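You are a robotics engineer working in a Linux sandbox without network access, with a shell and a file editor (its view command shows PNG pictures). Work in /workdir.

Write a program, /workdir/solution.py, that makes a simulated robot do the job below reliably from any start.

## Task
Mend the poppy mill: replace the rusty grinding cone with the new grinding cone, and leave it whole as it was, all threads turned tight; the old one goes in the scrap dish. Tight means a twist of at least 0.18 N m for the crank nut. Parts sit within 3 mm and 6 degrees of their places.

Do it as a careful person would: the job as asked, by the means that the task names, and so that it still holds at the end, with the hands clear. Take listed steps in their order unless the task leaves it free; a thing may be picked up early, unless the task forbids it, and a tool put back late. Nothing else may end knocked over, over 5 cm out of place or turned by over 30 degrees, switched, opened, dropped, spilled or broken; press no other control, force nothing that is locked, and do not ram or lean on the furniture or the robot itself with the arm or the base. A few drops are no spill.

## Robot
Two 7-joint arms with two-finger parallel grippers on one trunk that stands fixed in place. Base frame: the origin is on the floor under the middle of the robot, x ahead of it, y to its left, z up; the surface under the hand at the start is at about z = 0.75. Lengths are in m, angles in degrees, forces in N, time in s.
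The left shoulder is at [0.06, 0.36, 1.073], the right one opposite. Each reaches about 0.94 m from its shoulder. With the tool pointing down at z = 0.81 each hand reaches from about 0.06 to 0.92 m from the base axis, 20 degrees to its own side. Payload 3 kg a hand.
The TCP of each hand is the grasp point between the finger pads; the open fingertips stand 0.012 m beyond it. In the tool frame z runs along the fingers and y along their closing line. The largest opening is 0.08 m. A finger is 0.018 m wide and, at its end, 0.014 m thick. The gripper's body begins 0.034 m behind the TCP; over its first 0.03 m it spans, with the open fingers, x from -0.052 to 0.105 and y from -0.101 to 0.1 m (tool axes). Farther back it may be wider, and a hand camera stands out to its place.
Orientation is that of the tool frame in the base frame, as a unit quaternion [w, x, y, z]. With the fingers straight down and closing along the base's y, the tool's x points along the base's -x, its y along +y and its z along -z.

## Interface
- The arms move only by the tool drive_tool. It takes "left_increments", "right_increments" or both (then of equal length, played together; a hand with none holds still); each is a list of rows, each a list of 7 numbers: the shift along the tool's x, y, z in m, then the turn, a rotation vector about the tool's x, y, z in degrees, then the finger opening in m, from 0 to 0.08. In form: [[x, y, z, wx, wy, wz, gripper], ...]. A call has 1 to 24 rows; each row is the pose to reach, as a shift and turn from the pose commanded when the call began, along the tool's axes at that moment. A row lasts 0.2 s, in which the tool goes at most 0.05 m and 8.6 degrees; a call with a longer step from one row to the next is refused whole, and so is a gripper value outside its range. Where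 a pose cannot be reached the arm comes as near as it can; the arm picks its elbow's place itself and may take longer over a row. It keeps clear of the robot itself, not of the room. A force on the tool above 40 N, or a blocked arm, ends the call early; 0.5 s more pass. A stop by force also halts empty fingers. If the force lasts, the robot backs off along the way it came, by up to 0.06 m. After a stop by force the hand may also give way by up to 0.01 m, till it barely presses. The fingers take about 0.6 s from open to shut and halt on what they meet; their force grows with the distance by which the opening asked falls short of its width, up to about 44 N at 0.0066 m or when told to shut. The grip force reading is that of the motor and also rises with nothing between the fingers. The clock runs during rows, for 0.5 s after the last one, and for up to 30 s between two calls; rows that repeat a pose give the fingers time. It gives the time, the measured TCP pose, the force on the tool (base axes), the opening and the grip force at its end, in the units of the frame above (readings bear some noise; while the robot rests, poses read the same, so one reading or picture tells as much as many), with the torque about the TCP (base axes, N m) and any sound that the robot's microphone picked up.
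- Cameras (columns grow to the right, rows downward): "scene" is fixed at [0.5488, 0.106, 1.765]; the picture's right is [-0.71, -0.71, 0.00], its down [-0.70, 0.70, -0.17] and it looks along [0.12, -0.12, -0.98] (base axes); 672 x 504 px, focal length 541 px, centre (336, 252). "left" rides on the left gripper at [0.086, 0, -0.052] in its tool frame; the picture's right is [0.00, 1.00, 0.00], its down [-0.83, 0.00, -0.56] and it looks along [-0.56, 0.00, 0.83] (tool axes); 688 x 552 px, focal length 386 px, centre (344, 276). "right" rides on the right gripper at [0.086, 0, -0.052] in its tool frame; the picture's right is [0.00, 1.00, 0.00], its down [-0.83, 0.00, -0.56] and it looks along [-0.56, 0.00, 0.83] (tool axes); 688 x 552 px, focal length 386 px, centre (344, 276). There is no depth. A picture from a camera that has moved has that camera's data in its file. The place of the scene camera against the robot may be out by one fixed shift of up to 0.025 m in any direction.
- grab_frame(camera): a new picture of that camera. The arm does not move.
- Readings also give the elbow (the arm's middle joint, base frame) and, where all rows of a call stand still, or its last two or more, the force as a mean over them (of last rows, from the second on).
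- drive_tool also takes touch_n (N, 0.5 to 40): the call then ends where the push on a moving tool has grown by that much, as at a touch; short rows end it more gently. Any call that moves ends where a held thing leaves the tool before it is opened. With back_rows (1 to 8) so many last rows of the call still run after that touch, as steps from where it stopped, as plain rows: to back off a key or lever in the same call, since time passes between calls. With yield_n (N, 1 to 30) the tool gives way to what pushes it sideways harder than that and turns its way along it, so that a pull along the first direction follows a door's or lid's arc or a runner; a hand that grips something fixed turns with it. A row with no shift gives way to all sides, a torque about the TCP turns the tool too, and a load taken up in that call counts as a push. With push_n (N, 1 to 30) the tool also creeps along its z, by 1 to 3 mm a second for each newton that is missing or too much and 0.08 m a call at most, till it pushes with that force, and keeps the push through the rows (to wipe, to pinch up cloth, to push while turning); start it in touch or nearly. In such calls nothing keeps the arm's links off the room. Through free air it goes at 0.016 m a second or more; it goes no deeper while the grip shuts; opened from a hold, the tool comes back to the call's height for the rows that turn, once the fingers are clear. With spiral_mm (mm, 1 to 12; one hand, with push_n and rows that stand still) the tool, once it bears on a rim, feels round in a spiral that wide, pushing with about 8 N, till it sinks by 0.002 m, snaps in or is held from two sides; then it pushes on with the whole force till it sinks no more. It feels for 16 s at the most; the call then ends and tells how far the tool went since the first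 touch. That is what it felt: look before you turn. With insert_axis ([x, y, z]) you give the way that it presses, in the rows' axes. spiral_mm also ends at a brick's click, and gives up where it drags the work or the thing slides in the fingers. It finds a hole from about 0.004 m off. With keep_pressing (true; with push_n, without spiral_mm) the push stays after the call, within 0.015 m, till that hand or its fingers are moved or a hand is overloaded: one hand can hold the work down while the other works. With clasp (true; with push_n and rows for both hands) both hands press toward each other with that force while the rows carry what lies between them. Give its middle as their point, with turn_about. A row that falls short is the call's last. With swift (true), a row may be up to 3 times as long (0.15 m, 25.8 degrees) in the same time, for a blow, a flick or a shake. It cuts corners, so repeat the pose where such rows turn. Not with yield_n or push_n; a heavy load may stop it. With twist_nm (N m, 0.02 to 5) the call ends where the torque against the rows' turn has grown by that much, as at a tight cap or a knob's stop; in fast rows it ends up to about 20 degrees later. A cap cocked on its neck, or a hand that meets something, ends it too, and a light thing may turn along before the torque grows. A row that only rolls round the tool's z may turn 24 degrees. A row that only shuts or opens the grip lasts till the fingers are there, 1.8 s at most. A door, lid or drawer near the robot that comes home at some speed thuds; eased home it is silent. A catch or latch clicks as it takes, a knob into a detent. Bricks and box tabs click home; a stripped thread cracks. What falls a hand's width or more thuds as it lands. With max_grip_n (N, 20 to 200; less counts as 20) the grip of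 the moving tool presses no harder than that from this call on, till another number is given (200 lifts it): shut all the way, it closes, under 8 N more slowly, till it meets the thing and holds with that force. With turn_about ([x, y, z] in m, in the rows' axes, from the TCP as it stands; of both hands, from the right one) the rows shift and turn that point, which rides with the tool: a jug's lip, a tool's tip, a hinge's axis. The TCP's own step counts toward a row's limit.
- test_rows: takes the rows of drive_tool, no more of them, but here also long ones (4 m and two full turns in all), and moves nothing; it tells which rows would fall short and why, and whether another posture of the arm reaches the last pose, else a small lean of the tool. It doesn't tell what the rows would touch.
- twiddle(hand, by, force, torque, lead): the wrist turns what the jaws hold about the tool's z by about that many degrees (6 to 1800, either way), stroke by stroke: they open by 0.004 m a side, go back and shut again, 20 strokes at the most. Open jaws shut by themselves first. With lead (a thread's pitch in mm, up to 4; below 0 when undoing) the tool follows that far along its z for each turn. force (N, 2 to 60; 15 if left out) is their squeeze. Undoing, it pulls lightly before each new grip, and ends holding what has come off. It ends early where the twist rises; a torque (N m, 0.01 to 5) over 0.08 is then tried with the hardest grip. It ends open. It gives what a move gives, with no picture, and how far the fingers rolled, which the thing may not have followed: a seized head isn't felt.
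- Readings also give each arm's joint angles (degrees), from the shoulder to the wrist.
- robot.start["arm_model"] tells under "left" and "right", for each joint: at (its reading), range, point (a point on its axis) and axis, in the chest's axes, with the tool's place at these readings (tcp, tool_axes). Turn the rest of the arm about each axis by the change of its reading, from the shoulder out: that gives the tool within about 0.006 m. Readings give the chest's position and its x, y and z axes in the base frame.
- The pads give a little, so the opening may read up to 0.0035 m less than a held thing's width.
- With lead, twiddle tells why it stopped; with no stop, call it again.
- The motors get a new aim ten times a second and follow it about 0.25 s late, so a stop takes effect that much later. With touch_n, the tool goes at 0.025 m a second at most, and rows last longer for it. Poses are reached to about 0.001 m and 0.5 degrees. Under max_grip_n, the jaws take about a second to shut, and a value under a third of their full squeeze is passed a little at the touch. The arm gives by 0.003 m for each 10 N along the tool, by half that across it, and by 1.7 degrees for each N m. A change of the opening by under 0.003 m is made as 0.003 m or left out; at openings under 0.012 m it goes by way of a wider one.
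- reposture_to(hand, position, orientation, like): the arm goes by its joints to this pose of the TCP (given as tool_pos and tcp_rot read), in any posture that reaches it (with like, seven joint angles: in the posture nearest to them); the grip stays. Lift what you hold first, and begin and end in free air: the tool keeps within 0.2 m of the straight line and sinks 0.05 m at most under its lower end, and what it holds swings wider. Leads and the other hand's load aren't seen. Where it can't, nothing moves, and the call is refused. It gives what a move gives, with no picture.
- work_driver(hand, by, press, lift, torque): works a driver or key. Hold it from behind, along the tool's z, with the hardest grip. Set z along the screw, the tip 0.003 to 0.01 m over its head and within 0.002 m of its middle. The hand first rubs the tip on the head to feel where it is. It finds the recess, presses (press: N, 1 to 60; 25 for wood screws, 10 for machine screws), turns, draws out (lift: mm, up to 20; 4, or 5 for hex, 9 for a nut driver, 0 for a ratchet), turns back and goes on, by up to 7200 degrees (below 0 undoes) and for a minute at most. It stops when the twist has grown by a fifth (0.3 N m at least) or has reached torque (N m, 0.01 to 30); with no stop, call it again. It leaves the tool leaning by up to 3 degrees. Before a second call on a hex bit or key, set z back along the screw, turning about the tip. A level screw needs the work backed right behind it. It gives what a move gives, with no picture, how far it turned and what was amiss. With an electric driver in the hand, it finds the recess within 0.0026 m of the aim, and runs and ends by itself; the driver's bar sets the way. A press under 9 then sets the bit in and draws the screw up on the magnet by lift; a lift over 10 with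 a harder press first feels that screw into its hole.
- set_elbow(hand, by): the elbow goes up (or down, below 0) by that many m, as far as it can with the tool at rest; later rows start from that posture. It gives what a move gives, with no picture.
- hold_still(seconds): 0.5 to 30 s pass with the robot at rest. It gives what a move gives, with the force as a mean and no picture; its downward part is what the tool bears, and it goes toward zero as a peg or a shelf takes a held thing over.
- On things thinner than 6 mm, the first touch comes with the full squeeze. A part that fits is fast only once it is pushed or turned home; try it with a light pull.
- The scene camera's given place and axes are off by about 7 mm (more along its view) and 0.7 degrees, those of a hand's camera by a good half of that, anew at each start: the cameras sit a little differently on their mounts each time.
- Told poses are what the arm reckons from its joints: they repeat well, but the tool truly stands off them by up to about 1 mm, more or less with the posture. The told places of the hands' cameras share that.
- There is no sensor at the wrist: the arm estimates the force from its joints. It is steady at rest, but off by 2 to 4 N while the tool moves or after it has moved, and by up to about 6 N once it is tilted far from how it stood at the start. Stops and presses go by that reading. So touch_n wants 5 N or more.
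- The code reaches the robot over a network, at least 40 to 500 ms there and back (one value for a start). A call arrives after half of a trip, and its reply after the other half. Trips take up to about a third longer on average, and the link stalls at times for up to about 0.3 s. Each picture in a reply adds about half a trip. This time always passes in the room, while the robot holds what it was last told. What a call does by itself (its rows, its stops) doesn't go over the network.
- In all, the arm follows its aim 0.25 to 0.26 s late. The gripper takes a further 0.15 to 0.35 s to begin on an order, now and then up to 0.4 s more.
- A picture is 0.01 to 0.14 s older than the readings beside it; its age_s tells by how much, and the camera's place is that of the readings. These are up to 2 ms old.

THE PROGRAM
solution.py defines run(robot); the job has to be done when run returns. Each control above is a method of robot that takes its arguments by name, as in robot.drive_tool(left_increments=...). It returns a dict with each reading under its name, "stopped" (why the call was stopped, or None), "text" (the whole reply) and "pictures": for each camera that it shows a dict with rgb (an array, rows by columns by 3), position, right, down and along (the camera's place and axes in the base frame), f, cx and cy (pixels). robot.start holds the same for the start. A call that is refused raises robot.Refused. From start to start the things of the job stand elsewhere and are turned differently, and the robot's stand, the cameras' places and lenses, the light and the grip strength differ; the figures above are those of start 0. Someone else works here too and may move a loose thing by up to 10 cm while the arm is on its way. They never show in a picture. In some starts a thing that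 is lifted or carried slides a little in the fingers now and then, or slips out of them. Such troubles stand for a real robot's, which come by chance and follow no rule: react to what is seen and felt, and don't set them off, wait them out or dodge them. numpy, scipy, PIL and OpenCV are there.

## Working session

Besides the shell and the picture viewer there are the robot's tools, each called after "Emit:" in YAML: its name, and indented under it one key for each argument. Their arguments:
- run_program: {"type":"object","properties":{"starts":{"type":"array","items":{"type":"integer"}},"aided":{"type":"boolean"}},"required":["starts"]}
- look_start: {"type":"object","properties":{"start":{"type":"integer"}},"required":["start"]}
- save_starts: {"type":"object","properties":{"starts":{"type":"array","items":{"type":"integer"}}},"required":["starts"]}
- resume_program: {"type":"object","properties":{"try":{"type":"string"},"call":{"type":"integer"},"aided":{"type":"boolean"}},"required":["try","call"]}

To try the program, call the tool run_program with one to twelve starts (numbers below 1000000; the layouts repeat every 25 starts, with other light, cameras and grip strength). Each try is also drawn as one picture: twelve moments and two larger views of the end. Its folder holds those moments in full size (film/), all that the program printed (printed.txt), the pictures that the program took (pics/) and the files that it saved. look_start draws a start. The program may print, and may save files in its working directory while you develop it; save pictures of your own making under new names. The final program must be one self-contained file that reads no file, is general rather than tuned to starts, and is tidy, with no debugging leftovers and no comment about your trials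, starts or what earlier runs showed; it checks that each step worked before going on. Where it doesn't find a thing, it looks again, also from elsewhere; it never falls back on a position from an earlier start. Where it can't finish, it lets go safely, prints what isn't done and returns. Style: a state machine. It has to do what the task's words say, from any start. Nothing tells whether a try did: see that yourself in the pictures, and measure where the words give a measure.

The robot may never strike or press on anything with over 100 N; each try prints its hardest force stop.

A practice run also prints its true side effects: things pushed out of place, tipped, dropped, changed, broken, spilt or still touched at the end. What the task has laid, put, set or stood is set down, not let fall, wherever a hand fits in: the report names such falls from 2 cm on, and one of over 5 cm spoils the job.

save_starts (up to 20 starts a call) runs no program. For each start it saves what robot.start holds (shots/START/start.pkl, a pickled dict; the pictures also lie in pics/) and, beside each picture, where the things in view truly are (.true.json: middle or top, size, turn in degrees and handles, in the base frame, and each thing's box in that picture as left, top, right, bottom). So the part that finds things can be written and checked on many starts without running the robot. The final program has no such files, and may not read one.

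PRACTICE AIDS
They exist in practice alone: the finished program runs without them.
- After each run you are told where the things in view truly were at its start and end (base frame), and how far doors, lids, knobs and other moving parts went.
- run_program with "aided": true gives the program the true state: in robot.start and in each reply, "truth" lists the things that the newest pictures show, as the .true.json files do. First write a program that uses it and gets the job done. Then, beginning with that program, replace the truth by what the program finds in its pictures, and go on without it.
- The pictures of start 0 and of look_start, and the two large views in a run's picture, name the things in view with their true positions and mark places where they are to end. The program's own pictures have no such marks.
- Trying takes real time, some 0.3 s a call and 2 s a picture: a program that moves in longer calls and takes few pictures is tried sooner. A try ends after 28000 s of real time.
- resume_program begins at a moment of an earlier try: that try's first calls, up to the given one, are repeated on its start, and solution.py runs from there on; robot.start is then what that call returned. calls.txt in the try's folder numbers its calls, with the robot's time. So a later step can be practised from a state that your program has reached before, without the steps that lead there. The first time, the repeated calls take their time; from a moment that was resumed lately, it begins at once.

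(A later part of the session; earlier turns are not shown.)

```bash
cd /workdir/dev/src; cat 00_head* 10_geom* 20_shape* 30_view*
```

```text
"""Mends the poppy mill: a new grinding cone goes in, the rusty one goes to the scrap dish.

Things are found by fitting edge models of them to the pictures. A state machine takes the parts off and puts
them back one by one; it looks before each grasp and each fit, and checks each step before the next.
"""

import collections
import copy
import itertools

import cv2
import numpy as np
from numpy.lib.stride_tricks import sliding_window_view
from scipy.spatial.transform import Rotation

MM = 0.001
UP = np.array([0.0, 0.0, 1.0])


# ---------------------------------------------------------------- geometry

def vec(*values):
    return np.array(values, float)


def unit(v):
    return v / max(np.linalg.norm(v), 1e-12)


def span(a, b):
    """Distance between two places, seen from above."""
    return float(np.hypot(a[0] - b[0], a[1] - b[1]))


def wrap(degrees, period=360.0):
    return (degrees + period / 2) % period - period / 2


def turn(rotvec):
    """Rotation matrix of a rotation vector in degrees."""
    return cv2.Rodrigues(np.radians(np.asarray(rotvec, float)))[0]


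def turn_of(matrix):
    return Rotation.from_matrix(matrix).as_rotvec(degrees=True)


def about_z(degrees):
    return turn([0, 0, degrees])


def angle_between(a, b):
    return float(np.degrees(np.arctan2(np.linalg.norm(np.cross(a, b)), a @ b)))


def swing(a, b):
    """The shortest rotation that takes the direction a to b."""
    axis = np.cross(a, b)
    if np.linalg.norm(axis) < 1e-9:
        axis = np.cross(a, [0.36, 0.8, 0.48])
    return turn(unit(axis) * angle_between(a, b))


def grid(*axes):
    return np.stack(np.meshgrid(*axes, indexing="ij"), axis=-1).reshape(-1, len(axes)).astype(float)


def ticks(half, step):
    n = int(round(half / step))
    return np.arange(-n, n + 1) * step


class Pose:
    def __init__(self, p=(0, 0, 0), R=None):
        self.p = np.array(p, float)
        self.R = np.eye(3) if R is None else np.array(R, float)

    def __matmul__(self, other):
        return Pose(self.p + self.R @ other.p, self.R @ other.R)

    def __call__(self, points):
        return np.asarray(points, float) @ self.R.T + self.p

    def inverse(self):
        return Pose(-self.R.T @ self.p, self.R.T)

    def shifted(self, by):
        return Pose(self.p + by, self.R)

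    def raised(self, by):
        return self.shifted(UP * by)

    def at_height(self, z):
        return self.raised(z - self.p[2])

    def turned(self, degrees):
        """Turned about the vertical through its origin."""
        return Pose(self.p, about_z(degrees) @ self.R)

    def nudged(self, step):
        """Shifted (m) and turned (degrees) along and about its own axes."""
        return self @ Pose(step[:3], turn(step[3:6]))

    @property
    def axis(self):
        return self.R[:, 2]

    @property
    def yaw(self):
        x = swing(self.axis, UP) @ self.R[:, 0]
        return float(np.degrees(np.arctan2(x[1], x[0])))

    @property
    def tilt(self):
        return angle_between(self.axis, UP)


def alike(a, b, distance, degrees):
    return np.linalg.norm(a.p - b.p) < distance and (a.R * b.R).sum() > 1 + 2 * np.cos(np.radians(degrees))


# ---------------------------------------------------------------- shapes (built in mm, kept in m)

class Shape:
    """A rigid thing: the edges that pictures show of it, and the convex solids that it fills."""

    def __init__(self):
        self.points, self.tangents, self.weights = np.zeros((0, 3)), np.zeros((0, 3)), np.zeros(0)
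        self.normals, self.offsets, self.firsts = np.zeros((0, 3)), np.zeros(0), []
        self.rounds = []

    def edges(self, points, tangents, weight):
        self.points = np.vstack([self.points, points * MM])
        self.tangents = np.vstack([self.tangents, np.broadcast_to(tangents, points.shape)])
        self.weights = np.append(self.weights, np.full(len(points), float(weight)))
        return self

    def circle(self, r, z, n, at=(0, 0), arc=(0, 360), weight=1):
        a = np.radians(arc[0] + (np.arange(n) + 0.5) * (arc[1] - arc[0]) / n)
        points = np.c_[at[0] + r * np.cos(a), at[1] + r * np.sin(a), np.full(n, z)]
        return self.edges(points, np.c_[-np.sin(a), np.cos(a), np.zeros(n)], weight)

    def line(self, a, b, n, weight=1):
        a, b = vec(*a), vec(*b)
        return self.edges(a + np.outer((np.arange(n) + 0.5) / n, b - a), unit(b - a), weight)

    def rectangle(self, half_x, half_y, z, n, corner, weight=1):
        for s in (-1, 1):
            self.line((corner - half_x, s * half_y, z), (half_x - corner, s * half_y, z), n, weight)
            self.line((s * half_x, corner - half_y, z), (s * half_x, half_y - corner, z), n, weight)
        return self

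    def solid(self, normals, offsets):
        lengths = np.linalg.norm(normals, axis=1)
        self.firsts.append(len(self.offsets))
        self.normals = np.vstack([self.normals, normals / lengths[:, None]])
        self.offsets = np.append(self.offsets, offsets / lengths * MM)
        return self

    def box(self, a, b):
        return self.solid(np.vstack([np.eye(3), -np.eye(3)]), np.r_[np.maximum(a, b), -np.minimum(a, b)])

    def round(self, r0, z0, r1, z1, n=0, at=(0, 0), weight=1):
        """A solid of revolution, with n edge points on each side of its outline."""
        slope = (r1 - r0) / (z1 - z0)
        a = np.radians(np.arange(0, 360, 22.5))
        sides = np.c_[np.cos(a), np.sin(a), np.full(len(a), -slope)]
        if n:
            self.rounds.append((r0 * MM, z0 * MM, r1 * MM, z1 * MM, n, vec(*at) * MM, weight))
        return self.solid(np.vstack([sides, UP, -UP]), np.r_[0.98 * r0 - slope * z0 + sides[:, :2] @ at, z1, -z0])

    def wall(self, r0, z0, r1, z1, thickness):
        """A round wall, hollow within; the radii are those of its inner face."""
        slope = (r1 - r0) / (z1 - z0)
        for a in np.arange(0, 360, 22.5):
            faces = [vec(-1, 0, slope), vec(1, 0, -slope), vec(-0.2, 1, 0), vec(-0.2, -1, 0), UP, -UP]
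            inner = r0 - slope * z0
            self.solid(np.array(faces) @ about_z(a).T, vec(-inner, inner + thickness, 0, 0, z1, -z0))
        return self

    def distance(self, points):
        """Distance of each point from the solids, on the safe side; below zero within them."""
        return np.maximum.reduceat(points @ self.normals.T - self.offsets, self.firsts, axis=1).min(axis=1)

    def last_hit(self, starts, ends):
        """How far along each line (0 to 1) it last leaves a solid; 0 where it meets none."""
        room = self.offsets - 0.3 * MM - starts @ self.normals.T
        rate = (ends - starts) @ self.normals.T
        t = room / np.where(np.abs(rate) < 1e-12, 1e-12, rate)
        enter = np.maximum.reduceat(np.where(rate < -1e-12, t, 0), self.firsts, axis=1)
        leave = np.minimum.reduceat(np.where(rate >= -1e-12, t, 1), self.firsts, axis=1)
        return np.where(np.maximum(enter, 0) < leave, np.minimum(leave, 1), 0).max(axis=1)

    def hides(self, points, eye):
        return self.last_hit(points, eye) > 0 if self.firsts else np.zeros(len(points), bool)

    def outline(self, eye):
        """Points, tangents and weights of the edges that an eye sees; all in the shape's own frame."""
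        points, tangents, weights = [self.points], [self.tangents], [self.weights]
        for r0, z0, r1, z1, n, at, weight in self.rounds:
            away = eye[:2] - at
            cosine = (r0 + (r1 - r0) / (z1 - z0) * (eye[2] - z0)) / max(np.linalg.norm(away), 1e-9)
            for s in (-1, 1) if abs(cosine) < 0.9 else ():
                a = np.arctan2(away[1], away[0]) + s * np.arccos(cosine)
                out = vec(np.cos(a), np.sin(a))
                low, high = np.r_[at + r0 * out, z0], np.r_[at + r1 * out, z1]
                points.append(low + np.outer((np.arange(n) + 0.5) / n, high - low))
                tangents.append(np.tile(unit(high - low), (n, 1)))
                weights.append(np.full(n, float(weight)))
        points = np.vstack(points)
        seen = ~self.hides(points, eye)
        return points[seen], np.vstack(tangents)[seen], np.concatenate(weights)[seen]


def pad_edges(gap):
    """The dark finger pads in the tool's frame, as the hand's camera sees them."""
    shape = Shape()
    for s in (-1, 1):
        y = s * (gap / 2 / MM + vec(1.5, 2, 6.5, 7.88, 8.98))
        shape.line((9.89, y[1], 8.65), (9.89, y[3], 8.65), 8).line((9.89, y[4], -4), (9.89, y[4], 8), 10)
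        shape.line((7, y[3], -6.22), (-6, y[3], -6.22), 10).line((-7.4, y[0], -6.22), (-7.4, y[2], -6.22), 8)
        shape.line((9.89, y[1], -6.22), (9.89, y[2], -6.22), 4, 0.5)
    return shape


def finger_boxes(gap):
    """Opposite corners (mm) of the boxes that the fingers fill in the tool's frame."""
    half = gap / 2 / MM
    return [(vec(-8.5, s * (half + inner), low), vec(10.5, s * (half + outer), high)) for s in (-1, 1)
            for inner, outer, low, high in ((0, 14.5, -7, 9.5), (8, 26, -20, -6), (14, 32, -34, -20))]


def fingers_shape(gap):
    """The room that the fingers take up, with points all over them."""
    shape, half = Shape(), gap / 2 / MM
    for s in (-1, 1):
        for inner, outer, low, high in ((0, 14, -7, 12), (8, 24, -20, -7), (14, 30, -34, -20)):
            a, b = vec(-9, s * (half + inner), low), vec(9, s * (half + outer), high)
            shape.box(a, b).edges(grid(np.linspace(a[0], b[0], 3), np.linspace(a[1], b[1], 3), [high]), UP, 0)
    return shape


def palm_shape():
    """The gripper's body with its camera, and the wrist behind it."""
    bevels = [(-0.82, 0, 0.57), (0.62, 0, 0.79), (0, 0.64, 0.77), (0, -0.64, 0.77)]
    shape = Shape().solid(np.vstack([np.eye(3), -np.eye(3), bevels]), vec(105, 101, -34, 52, 101, 150, 18, 21, 34, 34))
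    for z, low, high, half in ((-34, -46, 78, 93), (-43, -52, 89, 101), (-56, -52, 105, 101), (-90, -52, 105, 101)):
        shape.edges(grid(np.linspace(low, high, 7), np.linspace(-half, half, 9), [z]), UP, 0)
    return shape.round(65, -290, 65, -120).circle(65, -120, 12).circle(65, -205, 12).circle(65, -290, 12)


def mill_shape():
    """The mill without its loose parts: origin under the spindle, x toward the crank's side of the bridge."""
    shape = Shape().circle(57.93, 104.93, 56).circle(54.85, 104.93, 56).circle(57.98, 99.3, 56)
    shape.rectangle(74.85, 74.85, 7.4, 8, 8, 0.5).rectangle(61.85, 61.85, 58, 8, 8, 0.5)
    shape.box((-74, -74, 0), (74, 74, 7.4)).box((-61.5, -61.5, 0), (61.5, 61.5, 58)).round(26, 58, 26, 76)
    shape.wall(23.8, 76, 55.2, 101, 3).wall(55.2, 99.6, 55.2, 105, 1.5).round(4, 60, 4, 140)
    for s in (-1, 1):
        shape.box((s * 58, -8, 98), (s * 76, 8, 105)).round(3, 105, 2, 114, at=(s * 67, 0))
        shape.line((s * 76, -8, 105), (s * 76, 8, 105), 3, 0).circle(1.7, 114, 2, (s * 67, 0), weight=0)
    return shape.circle(2.7, 140, 8, weight=0)


def dish_shape():
    shape = Shape().rectangle(54.6, 54.6, 17, 10, 16).rectangle(51.8, 51.8, 17.6, 10, 16, 0.5)
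    for k, at in enumerate(((39, 39), (-39, 39), (-39, -39), (39, -39))):
        shape.circle(15.6, 17, 4, at, (90 * k, 90 * k + 90))
    for s in (-1, 1):
        shape.box((s * 52, -50, 0), (s * 54, 50, 17)).box((-50, s * 52, 0), (50, s * 54, 17))
    return shape.box((-50, -50, 0), (50, 50, 4))


def cone_shape():
    shape = Shape().circle(8.35, 44, 28).circle(9, 43.2, 20).circle(4.5, 43.6, 20).circle(12, 22, 20).circle(21, 0.2, 36)
    return shape.round(8.97, 22, 8.97, 43.2, 8).round(9, 43.2, 8.4, 43.85).round(21, 0.2, 12, 22, 4, weight=0.5)


def bridge_shape():
    shape = Shape().circle(4.45, 9, 16).circle(4.45, 0, 16).box((-67, -11, 0), (67, 11, 9))
    for s in (-1, 1):
        for z in (0, 9):
            shape.line((-66, s * 11.05, z), (66, s * 11.05, z), 16, 0.6)
            shape.circle(11, z, 10, (s * 67, 0), (-90 * s, 180 - 90 * s)).circle(3.45, z, 12, (s * 67, 0))
        shape.round(11, 0, 11, 9, at=(s * 67, 0))
    return shape


def crank_shape():
    shape = Shape().circle(10.35, 14, 32).circle(11, 13.2, 24).circle(4.5, 13.6, 16).circle(11, 0.5, 24)
    shape.round(11, 0.5, 11, 13.2, 4).round(11, 13.2, 10.4, 13.85).box((10, -6.5, 0.3), (89, 6.5, 4))
    for s in (-1, 1):
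        shape.line((13, s * 7, 3.8), (70, s * 7, 3.8), 14).line((13, s * 5.75, 5), (70, s * 5.75, 5), 7)
    shape.circle(11.8, 13, 8, (82, 0), weight=0).circle(11.8, 35, 8, (82, 0), weight=0).circle(7, 0.3, 4, (82, 0), weight=0)
    shape.circle(7.7, 42, 16, (82, 0)).round(11.8, 13, 11.8, 35, 7, (82, 0))
    return shape.round(11.8, 35, 7.8, 42, 2, (82, 0)).round(7.5, 6, 11.8, 13, 2, (82, 0))


def nut_shape():
    shape = Shape().circle(13.72, 16, 36).circle(4.25, 16, 16).circle(13.8, 6, 36).circle(4.25, 0, 16)
    return shape.round(13.75, 6, 13.75, 16, 4).round(7.2, 0, 7.2, 6, 2).circle(7.2, 0, 20)


PALM, MILL, DISH = palm_shape(), mill_shape(), dish_shape()
CONE, BRIDGE, CRANK, NUT = cone_shape(), bridge_shape(), crank_shape(), nut_shape()
BOARD = Shape().rectangle(340, 165, -1, 16, 10).box((-340, -165, -12), (340, 165, -1))


# ---------------------------------------------------------------- pictures

def sample(image, uv):
    """Bilinear look-up at pixel places of shape (rows, columns, 2); zero outside the picture."""
    uv = uv.astype(np.float32, copy=False)
    if not uv.size:
        return np.zeros(uv.shape[:2] + image.shape[2:], np.float32)
    return np.concatenate([cv2.remap(image, uv[i:i + 30000], None, cv2.INTER_LINEAR) for i in range(0, len(uv), 30000)])


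def told_camera(picture):
    u, _, v = np.linalg.svd(np.c_[picture["right"], picture["down"], picture["along"]])
    return Pose(picture["position"], u @ v)


class View:
    """One picture with its camera; that of a hand also knows where the tool and its fingers stood."""

    def __init__(self, picture, camera, tool=None, gap=0.0):
        self.rgb = np.asarray(picture["rgb"], np.float32)
        self.smooth = cv2.GaussianBlur(self.rgb, (0, 0), 0.7)
        self.white = np.percentile(self.rgb[::4, ::4], 95)
        self.camera, self.tool, self.gap = camera, tool, gap
        self.f = float(picture["f"])
        self.centre = vec(picture["cx"] - 0.5, picture["cy"] - 0.5)
        self.size = vec(self.rgb.shape[1], self.rgb.shape[0])
        self.free = np.ones(self.rgb.shape[:2], np.float32)
        self.bare, self.fields = self, {}

    def masked(self):
        """The same view with the fingers blanked out; it keeps this one as bare."""
        view = copy.copy(self)
        view.bare, view.free, view.fields = self, self.free.copy(), {}
        for a, b in finger_boxes(self.gap):
            corners = self.project(self.tool(grid(*zip(a, b)) * MM))
            cv2.fillConvexPoly(view.free, cv2.convexHull(np.round(corners).astype(np.int32)), 0)
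        return view

    def project(self, points, camera=None):
        camera = camera or self.camera
        q = (points - camera.p) @ camera.R
        return self.centre + self.f * q[..., :2] / np.maximum(q[..., 2:], 1e-3)

    def ground(self, uv, z):
        """Where the rays of these pixels meet the level plane at height z."""
        xy = (np.asarray(uv, float) - self.centre) / self.f
        rays = np.concatenate([xy, np.ones(xy.shape[:-1] + (1,))], axis=-1) @ self.camera.R.T
        return self.camera.p + rays * (z - self.camera.p[2]) / rays[..., 2:]

    def pixel(self, point):
        """The width that a pixel covers at that point."""
        return float(np.linalg.norm(point - self.camera.p)) / self.f

    def sees(self, points, others=()):
        uv = self.project(points)
        seen = ((uv > 3) & (uv < self.size - 4)).all(axis=1) & (sample(self.free, uv[None])[0] > 0.9)
        for shape, pose in others:
            back = pose.inverse()
            seen &= ~shape.hides(back(points), back(self.camera.p))
        return seen

    def edges(self, shape, pose):
        """The shape's outline from here: points in its own frame, their pixels, pixel normals and weights."""
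        points, tangents, weights = shape.outline(pose.inverse()(self.camera.p))
        uv = self.project(pose(points))
        along = self.project(pose(points + 0.1 * MM * tangents)) - uv
        along /= np.maximum(np.linalg.norm(along, axis=1, keepdims=True), 1e-9)
        return points, uv, np.c_[-along[:, 1], along[:, 0]], weights

    def field(self, blur):
        """Edge direction at each pixel as cosine and sine of twice its angle, fading where the edge is faint."""
        if 0 not in self.fields:
            image = np.log(cv2.GaussianBlur(self.rgb, (0, 0), 1.0) + 40)
            gx, gy = (cv2.Sobel(image, -1, *d, scale=0.125) for d in ((1, 0), (0, 1)))
            xx, yy, xy = (gx * gx).mean(axis=2), (gy * gy).mean(axis=2), (gx * gy).mean(axis=2)
            self.fields[0] = np.dstack([xx - yy, 2 * xy]) * (self.free / (xx + yy + 0.012 ** 2))[..., None]
        if blur not in self.fields:
            self.fields[blur] = cv2.GaussianBlur(self.fields[0], (0, 0), blur)
        return self.fields[blur]

    def agreement(self, uv, normals, blur=0):
        """From -1 to 1 for each place: how well the picture shows an edge with that normal there."""
        field = sample(self.field(blur), uv)
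        x, y = normals.astype(np.float32).T
        return field[..., 0] * (x * x - y * y) + field[..., 1] * (2 * x * y)

    def edge_offsets(self, uv, normals, reach):
        """Distance along each normal to the likeliest edge within reach, and how clear that edge is."""
        steps = np.arange(-reach - 1, reach + 1.01, 0.5)
        line = uv[:, None] + steps[None, :, None] * normals[:, None]
        side = np.c_[-normals[:, 1], normals[:, 0]][:, None]
        profile = sum(sample(self.smooth, line + k * side) for k in (-1.2, 0, 1.2)) / 3
        slope = np.linalg.norm(profile[:, 2:] - profile[:, :-2], axis=2)
        contrast = (slope / (profile[:, 1:-1].mean(axis=2) + 40))[:, 1:-1]
        middle = slope[:, 1:-1]
        clear = ((middle >= slope[:, :-2]) & (middle > slope[:, 2:])) * contrast / (contrast + 0.06)
        rows = np.arange(len(uv))
        best = (clear * np.exp(-0.5 * (steps[2:-2] / (0.8 * reach)) ** 2)).argmax(axis=1)
        a, b, c = (slope[rows, best + k] for k in range(3))
        fraction = np.clip(0.5 * (a - c) / np.minimum(a - 2 * b + c, -1e-6), -0.5, 0.5)
        return steps[2:-2][best] + 0.5 * fraction, clear[rows, best] ** 2

    def colour(self, points, others=()):
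        """The median colour at those of the points that are in sight, or None."""
        points = points[self.sees(points, others)]
        return np.median(sample(self.smooth, self.project(points)[None])[0], axis=0) if len(points) else None


def sweep(view, shape, pose, shifts, blur=0, stride=1):
    """How well the shape's edges agree with the picture, for each shift of its pose."""
    points, _, normals, weights = (values[::stride] for values in view.edges(shape, pose))
    q = ((pose(points) - view.camera.p) @ view.camera.R).astype(np.float32)
    moves = (shifts @ view.camera.R).astype(np.float32)
    scale = np.float32(view.f) / np.maximum(q[:, 2] + moves[:, 2:], np.float32(1e-3))
    uv = np.dstack([(q[:, k] + moves[:, k:k + 1]) * scale + np.float32(view.centre[k]) for k in (0, 1)])
    return view.agreement(uv, normals, blur) @ (weights / max(weights.sum(), 1)).astype(np.float32)


def support(views, shape, pose, others=()):
    """From 0 to 1: how much of the shape's outline the pictures show at this pose."""
    found = total = 0.0
    for view in views:
        points, uv, normals, weights = view.edges(shape, pose)
        seen = view.sees(pose(points), others)
        near = uv[None] + vec(-0.8, 0, 0.8)[:, None, None] * normals[None]
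        found += np.clip(view.agreement(near, normals).max(axis=0), -0.3, 0.8) / 0.8 @ (weights * seen)
        total += max(weights @ seen, 0.6 * weights.sum())
    return found / max(total, 1e-9)


def adjust(poses, spreads, sightings, reaches):
    """Moves the poses till the pictures' edges fit; spreads tell how far each may be off (m, degrees).

    sightings(poses) lists what is seen as (view, camera, shape, pose, things in the way).
    """
    spreads = np.concatenate(spreads)
    free = np.flatnonzero(spreads)
    x = np.zeros(len(spreads))

    def moved(x):
        return [pose.nudged((x * spreads)[6 * i:6 * i + 6]) for i, pose in enumerate(poses)]

    for reach in reaches:
        probes = [sightings(moved(x + 0.01 * np.eye(len(x))[k])) for k in free]
        hessian, gradient = np.eye(len(free)), -x[free]
        for i, (view, camera, shape, pose, others) in enumerate(sightings(moved(x))):
            view.camera = camera
            edges = view.edges(shape, pose)
            seen = view.sees(pose(edges[0]), others)
            if not seen.any():
                continue
            points, uv, normals, weights = (a[seen] for a in edges)
            offsets, clear = view.edge_offsets(uv, normals, reach)
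            weights = 2 * weights * clear / (1 + (offsets / (0.4 * reach)) ** 2) ** 2
            slopes = np.array([((view.project(probe[i][3](points), probe[i][1]) - uv) * normals).sum(axis=1) / 0.01
                               for probe in probes])
            hessian += (slopes * weights) @ slopes.T
            gradient += (slopes * weights) @ offsets
        x[free] += np.linalg.solve(hessian, gradient)
    return moved(x)


def spread(level, height, tilt, yaw):
    return vec(level * MM, level * MM, height * MM, tilt, tilt, yaw)


def refine(views, shape, pose, spreads, others=(), reaches=(5, 4, 3, 2, 2), pivot=None):
    """The pose that fits the views best; it moves along and about the axes of the pivot."""
    pivot = pivot or Pose(pose.p)
    rest = pivot.inverse() @ pose
    return adjust([pivot], [spreads], lambda moved: [(v, v.camera, shape, moved[0] @ rest, others) for v in views],
                  reaches)[0] @ rest


def hunt(view, shape, poses, radius, keep, coarse=2.0):
    """The best of the given poses, each shifted over the level within radius: a list of (score, pose)."""
    found = []
    for pose in poses:
        step = coarse * view.pixel(pose.p)
        tiles = int(np.ceil(radius / (45 * step)))
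        half = radius / tiles
        shifts = grid(ticks(half, step), ticks(half, step), [0])
        for middle in grid(*2 * [np.linspace(half - radius, radius - half, tiles)], [0]):
            uv = view.project(pose.p + middle)
            if (uv < -130).any() or (uv > view.size + 130).any():
                continue
            scores = sweep(view, shape, pose.shifted(middle), shifts, coarse / 2 if coarse > 1.2 else 0)
            for _ in range(min(keep, 3)):
                best = scores.argmax()
                found.append((float(scores[best]), pose.shifted(middle + shifts[best])))
                scores[np.abs(shifts - shifts[best]).max(axis=1) < 4.5 * step] = -1
    return distinct(found, shape, keep, 4 * coarse * view.pixel(poses[0].p))


def distinct(found, shape, keep, apart):
    """The best finds that don't repeat each other."""
    kept, probe = [], shape.points[::max(1, len(shape.points) // 16)]
    for score, pose in sorted(found, key=lambda find: -find[0]):
        if all(np.linalg.norm(pose(probe) - other(probe), axis=1).max() > apart for _, other in kept):
            kept.append((score, pose))
            if len(kept) == keep:
                break
    return kept
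```

```bash
cd /workdir/dev/src; cat 40_find* 50_arm*
```

```text
# ---------------------------------------------------------------- finding things

def calibrate_eye(view):
    """The true place of a hand's camera in the tool's frame, from where it shows the finger pads."""
    pads, told = pad_edges(view.gap), view.camera
    shifts = grid(ticks(12 * MM, 0.6 * MM), ticks(12 * MM, 0.6 * MM), ticks(16 * MM, 1.6 * MM)) @ told.R.T
    shift = shifts[sweep(view, pads, view.tool, shifts, 1.2).argmax()]
    camera = adjust([told.shifted(-shift)], [spread(4, 4, 0.1, 0.4)],
                    lambda moved: [(view, moved[0], pads, view.tool, ())], (5, 4, 3, 2))[0]
    view.camera = camera
    return view.tool.inverse() @ camera, support([view], pads, view.tool)


def blobs(view, mask, z, width, least=0.15):
    """Places of the workspace at height z where the mask fills a patch about that wide, the fullest first."""
    size = width / view.pixel(view.ground(view.centre, z))
    full = cv2.GaussianBlur(mask.astype(np.float32), (0, 0), size / 3)
    rows, columns = np.nonzero((full >= cv2.dilate(full, np.ones((int(size), int(size))))) & (full > least))
    order = np.argsort(-full[rows, columns])
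    return [place for place in view.ground(np.c_[columns, rows][order], z) if in_workspace(place)][:8]


def fit_mill(view, guess, radius):
    """The whole mill near a guess: its pose, with x toward the crank's knob, and how well that fits."""
    rim = Shape().circle(57.9, 104.9, 48).circle(54.9, 104.9, 48, weight=0.5)
    pose = hunt(view, rim, [guess], radius, 1, 1.5)[0][1]
    pose = refine([view], rim, pose, spread(5, 10, 0, 0))
    shifts = grid(*2 * [ticks(2 * view.pixel(pose.p), view.pixel(pose.p))], [0])
    scores = {yaw: sum(sweep(view, shape, pose.turned(yaw).raised(z * MM), shifts, 1.0).max()
                       for shape, z in ((MILL, 0), (BRIDGE, 105), (CRANK, 114))) for yaw in range(0, 360, 3)}
    pose = pose.turned(max(scores, key=scores.get))
    pose = adjust([pose], [spread(5, 10, 0, 3)], lambda moved: whole_mill(view, view.camera, moved[0]), (4, 3, 2))[0]
    return pose, np.mean([support([view], *seen[2:]) for seen in whole_mill(view, view.camera, pose)])


def whole_mill(view, camera, mill):
    stack = [(MILL, mill), (BRIDGE, mill.raised(105 * MM)), (CRANK, mill.raised(114 * MM)), (NUT, mill.raised(128 * MM))]
    return [(view, camera, shape, pose, stack[i + 1:]) for i, (shape, pose) in enumerate(stack)]


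def find_mill(view, z):
    red, green, blue = view.smooth.transpose(2, 0, 1)
    places = blobs(view, (blue > 1.4 * red + 4) & (blue > 1.15 * green), z + 0.095, 0.11, 0.03)
    fits = [fit_mill(view, Pose(place).at_height(z), 0.035) for place in places]
    return max(fits, key=lambda fit: fit[1], default=(None, 0.0))


def measure_mill(views, eye, mill):
    """The hand's camera and the mill, fitted together to views from several sides."""
    def sightings(poses):
        seen = [(view.bare, view.tool @ poses[0], pad_edges(view.gap), view.tool, ()) for view in views]
        return seen + [sight for view in views for sight in whole_mill(view, view.tool @ poses[0], poses[1])[:2]]

    shifts = grid(ticks(7 * MM, 0.7 * MM), ticks(7 * MM, 0.7 * MM), ticks(4 * MM, MM))
    scores = sum(sweep(view, *sight[2:4], shifts, 1.0) for view in views for sight in whole_mill(view, view.camera, mill))
    mill = mill.shifted(shifts[scores.argmax()])
    return adjust([eye, mill], [spread(1.5, 1.5, 0.1, 0.3), spread(3, 3, 0, 2)], sightings, (4, 3, 3, 2, 2))


def follow_mill(view, mill, others):
    """The mill near where it stood, behind those other things: its pose and how well that fits."""
    shifts = grid(ticks(7 * MM, 0.5 * MM), ticks(7 * MM, 0.5 * MM), [0])
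    pushed = mill.shifted(shifts[sweep(view, MILL, mill, shifts, 1.0).argmax()])
    poses = [refine([view], MILL, pose, spread(1, 0.2, 0, 0.5), others, (3, 3, 2)) for pose in (mill, pushed)]
    fits = [(pose, support([view], MILL, pose, others)) for pose in poses]
    return fits[1] if fits[1][1] > fits[0][1] + 0.08 else fits[0]


def calibrate_scene(view, seen, mill):
    """The true place of the scene camera, which shows the mill as if it stood at seen."""
    camera = mill @ seen.inverse() @ view.camera
    return adjust([camera], [spread(4, 4, 0.2, 0.5)], lambda moved: whole_mill(view, moved[0], mill), (3, 2, 2))[0]


def find_board(view, mill):
    pose = hunt(view, BOARD, [mill.turned(yaw) for yaw in ticks(3, 1)], 0.08, 1, 1.5)[0][1]
    return refine([view], BOARD, pose, spread(4, 0, 0, 1), reaches=(4, 3, 2))


def find_dish(view, z):
    pale = view.smooth.min(axis=2)
    white = (pale > 0.7 * view.smooth.max(axis=2)) & (pale > 0.8 * np.percentile(pale, 98))
    fits = [fit_dish(view, Pose(place).at_height(z), 0.03) for place in blobs(view, white, z + 0.01, 0.1)]
    return max(fits, key=lambda fit: fit[1], default=(None, 0.0))


def fit_dish(view, guess, radius, others=()):
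    fits = []
    for _, pose in hunt(view, DISH, [guess.turned(yaw) for yaw in range(-45, 45, 6)], radius, 3, 3.0):
        pose = refine([view], DISH, pose, spread(6, 4, 0, 4), others, (7, 5, 4, 3, 2))
        floor = view.colour(pose(grid(ticks(0.036, 0.012), ticks(0.036, 0.012), [0.004])), others)
        if floor is not None and floor.min() > max(0.55 * floor.max(), 90):
            fits.append((pose, support([view], DISH, pose, others)))
    return max(fits, key=lambda fit: fit[1], default=(None, 0.0))


def in_workspace(place):
    return 0.3 < place[0] < 1.0 and abs(place[1]) < 0.7


# ---------------------------------------------------------------- the arms

FLIP = Pose(R=np.diag([-1.0, 1.0, -1.0]))
UPPER_ARM, FOREARM, WRIST_OFFSET, HAND_LENGTH = 0.3266, 0.3928, 0.088, 0.207
STRETCH_RANGE, WRIST_RANGE, LEAST_BEND = (0.3, 0.713), (-197, 103), -6
THREAD_PITCH = 1.25 * MM


class Slipped(Exception):
    """The held part is no longer in the fingers."""


class Blocked(Exception):
    """A move met something, or fell short of its aim."""


class Stuck(Exception):
    """The job can't be taken further."""


def pointing_down(place, yaw):
    return Pose(place, about_z(yaw)) @ FLIP


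def lean_of(tool):
    return float(np.degrees(np.arccos(np.clip(-tool.axis[2], -1, 1))))


def backed(tool, by):
    return tool.nudged(vec(0, 0, -by, 0, 0, 0))


class Arm:
    """One arm. aim is the pose last commanded, pose the one last measured.

    At rest it is out of the other arm's way, and aside it is out of the scene camera's.
    It may hold a part by one of its handles; hold is then the part's pose in the tool's frame.
    """

    def __init__(self, robot, side):
        self.robot, self.side = robot, side
        model = robot.start["arm_model"][side]
        self.shoulder = vec(*robot.start["chest position"]) + model["point"][0]
        self.sense = float(np.sign(self.shoulder[1]))
        self.read(robot.start)
        self.rest = pointing_down(vec(0.40, 0.46 * self.sense, 1.08), 0)
        self.aside = max((self.rest, self.pose), key=lambda tool: min(self.out_of_sight(tool), 0.1))
        self.aim, self.opening = self.pose, min(self.gap, 0.08)
        self.part = self.handle = self.hold = self.eye = None
        self.beyond = []
        self.mount = self.pose.inverse() @ told_camera(robot.start["pictures"][side])
        self.calibrate(robot.start["pictures"][side])

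    def read(self, reply):
        w, x, y, z = reply[self.side + "_tcp_rot"]
        self.pose = Pose(reply[self.side + "_tool_pos"], Rotation.from_quat([x, y, z, w]).as_matrix())
        self.gap, self.joints = reply[self.side + "_finger_gap"], reply[self.side + "_joint angles"]

    def out_of_sight(self, tool):
        """How far the hand and forearm keep from the scene camera's lines of sight to the bench."""
        eye, wrist = vec(*self.robot.start["pictures"]["scene"]["position"]), backed(tool, HAND_LENGTH + 0.05).p
        sights = np.linspace(eye, grid([0.6, 0.7, 0.8], ticks(0.3, 0.1), [0.77]), 25).reshape(-1, 1, 3)
        links = np.vstack([np.linspace(tool.p, wrist, 8), np.linspace(wrist, self.shoulder + UP * UPPER_ARM, 10)])
        return np.linalg.norm(sights - links, axis=2).min()

    def calibrate(self, picture):
        eye, quality = calibrate_eye(View(picture, told_camera(picture), self.pose, self.gap))
        self.eye = eye if quality > 0.7 else None

    def look(self):
        picture = self.robot.grab_frame(camera=self.side)["pictures"][self.side]
        self.pose = told_camera(picture) @ self.mount.inverse()
        if not alike(self.pose, self.aim, 2 * MM, 1.2):
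            self.aim = self.pose
        if self.eye is None:
            self.calibrate(picture)
        return View(picture, self.pose @ (self.eye or self.mount), self.pose, self.gap).masked()

    def bearing(self, place):
        return float(np.degrees(np.arctan2(place[1] - self.shoulder[1], place[0] - self.shoulder[0])))

    def wrist(self, tool):
        """About where the last joint stands for this pose."""
        return wrap(self.sense * ((tool @ FLIP).yaw - self.bearing(tool.p)) + 45) - 45

    def reaches(self, tool):
        joint = tool.p - HAND_LENGTH * tool.axis - self.shoulder
        along = joint @ tool.axis
        across = np.linalg.norm(joint - along * tool.axis) - WRIST_OFFSET
        stretch = np.hypot(across, along)
        if not STRETCH_RANGE[0] < stretch < STRETCH_RANGE[1]:
            return False
        forearm = np.arccos((FOREARM ** 2 + stretch ** 2 - UPPER_ARM ** 2) / (2 * FOREARM * stretch))
        margin = 0.5 * lean_of(tool)
        return np.degrees(np.arctan2(across, along) - forearm) > LEAST_BEND \
            and WRIST_RANGE[0] + margin < self.wrist(tool) < WRIST_RANGE[1] - margin \
            and not any(alike(tool.at_height(pose.p[2]), pose, 0.05, 12) for pose in self.beyond)

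    def within_reach(self, tool):
        """The pose, drawn in toward the shoulder if it lies too far out."""
        toward = unit((self.shoulder - tool.p) * (1, 1, 0))
        drawn = (tool.shifted(toward * by) for by in np.arange(0, 0.4, 2 * MM))
        return next((pose for pose in drawn if self.reaches(pose)), tool)

    def between(self, start, end, shares):
        """Poses on the way, with the yaw going the way round that the wrist can."""
        a, b = start @ FLIP, end @ FLIP
        yaw = self.sense * (self.wrist(end) - self.wrist(start)) + self.bearing(end.p) - self.bearing(start.p)
        leans = [turn_of(swing(UP, pose.axis)) for pose in (a, b)]
        return [Pose(a.p + t * (b.p - a.p), turn(leans[0] + t * (leans[1] - leans[0])) @ about_z(a.yaw + t * yaw)) @ FLIP
                for t in shares], abs(yaw) + np.linalg.norm(leans[1] - leans[0])

    def drive(self, rows, **options):
        """Plays rows of drive_tool; tells whether they were stopped."""
        start, last = self.aim, np.asarray(rows[-1], float)
        reply = self.robot.drive_tool(**{self.side + "_increments": np.asarray(rows, float).tolist()}, **options)
        self.read(reply)
        self.aim, self.opening = start.nudged(last), last[6]
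        stopped, short = reply["stopped"] or "", "out of reach" in reply["text"]
        if "row's line" in stopped and np.linalg.norm(last[3:6]) < 0.01:
            way = unit(self.aim.p - start.p)
            self.aim = start.shifted(way * ((self.pose.p - start.p) @ way))
        elif stopped or short or "push_n" in options:
            short = short and not alike(self.pose, self.aim, 3 * MM, 2)
            if short and lean_of(self.aim) > 10:
                self.beyond.append(self.aim)
            self.aim = self.pose
        if self.part and ("left the tool" in stopped or self.gap < 0.6 * self.handle.width):
            raise Slipped
        if short or stopped and not {"touch_n", "twist_nm", "push_n"} & set(options):
            raise Blocked
        return bool(stopped)

    def follow(self, poses, opening=None, **options):
        """Moves through the poses, one to the row; tells whether it was stopped."""
        opening = self.opening if opening is None else opening
        for i in range(0, len(poses), 21):
            steps = [self.aim.inverse() @ pose for pose in poses[i:i + 21]]
            if self.drive([np.r_[step.p, turn_of(step.R), opening] for step in steps], **options):
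                return True
        return False

    def go(self, goal, step=0.04, opening=None, settle=0, **options):
        """A straight move, step metres to the row; tells whether it was stopped."""
        angle = self.between(self.aim, goal, ())[1]
        n = int(max(np.linalg.norm(goal.p - self.aim.p) / step, angle / 8)) + 1
        return self.follow(self.between(self.aim, goal, np.arange(1, n + 1) / n)[0] + [goal] * settle, opening, **options)

    def unwind(self):
        """Turns the elbow back to its plain place, with the hand staying where it is."""
        x, y, z, w = Rotation.from_matrix(self.aim.R).as_quat().tolist()
        like = [-self.sense * self.bearing(self.aim.p), 0, 0, 120, 0, 60, self.wrist(self.aim)]
        self.read(self.robot.reposture_to(hand=self.side, position=self.aim.p.tolist(), orientation=[w, x, y, z], like=like))

    def rise_to(self, z):
        if z > self.aim.p[2] + MM:
            self.go(self.within_reach(self.aim.at_height(z)))

    def place_exactly(self, goal):
        """A short move that also makes up for what the arm stands off its aim."""
        offset = np.clip(self.aim.p - self.pose.p, -2 * MM, 2 * MM)
        self.go(goal.shifted(offset), 0.015, settle=1)

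    def feel(self, shift, force=8, step=4 * MM):
        """Moves slowly till it touches something; tells how much of the way was left."""
        goal, left = self.aim.shifted(shift), np.linalg.norm(shift)
        while self.go(goal, step, touch_n=force):
            before, left = left, float((goal.p - self.aim.p) @ unit(shift))
            if before - left < 1.5 * MM or left < 4 * MM:
                return left
        return 0.0

    def grip(self, opening):
        self.drive([[0, 0, 0, 0, 0, 0, opening]])

    def take(self, part, handle):
        self.part, self.handle, self.hold = part, handle, self.pose.inverse() @ part.pose
        part.spurned, part.missed = [], []
        part.lose()

    def let_go(self, wider):
        self.part = self.hold = None
        self.grip(self.handle.width + wider)

    def spiral(self):
        """Presses down lightly and feels round till the held part sinks."""
        down = (self.aim.R.T @ -UP).tolist()
        self.drive(2 * [[0, 0, 0, 0, 0, 0, self.opening]], push_n=5, spiral_mm=3, insert_axis=down)

    def twiddle(self, degrees, torque):
        """Turns a nut along its thread, clockwise as seen from above; tells whether the twist rose to that torque."""
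        lead = float(np.sign(degrees)) * THREAD_PITCH / MM
        reply = self.robot.twiddle(hand=self.side, by=degrees, force=25, torque=torque, lead=lead)
        self.read(reply)
        self.aim, self.opening = self.pose, 0.0 if reply[self.side + "_grasp_force"] > 5 else self.gap
        return "rose to the torque" in reply["text"]
```

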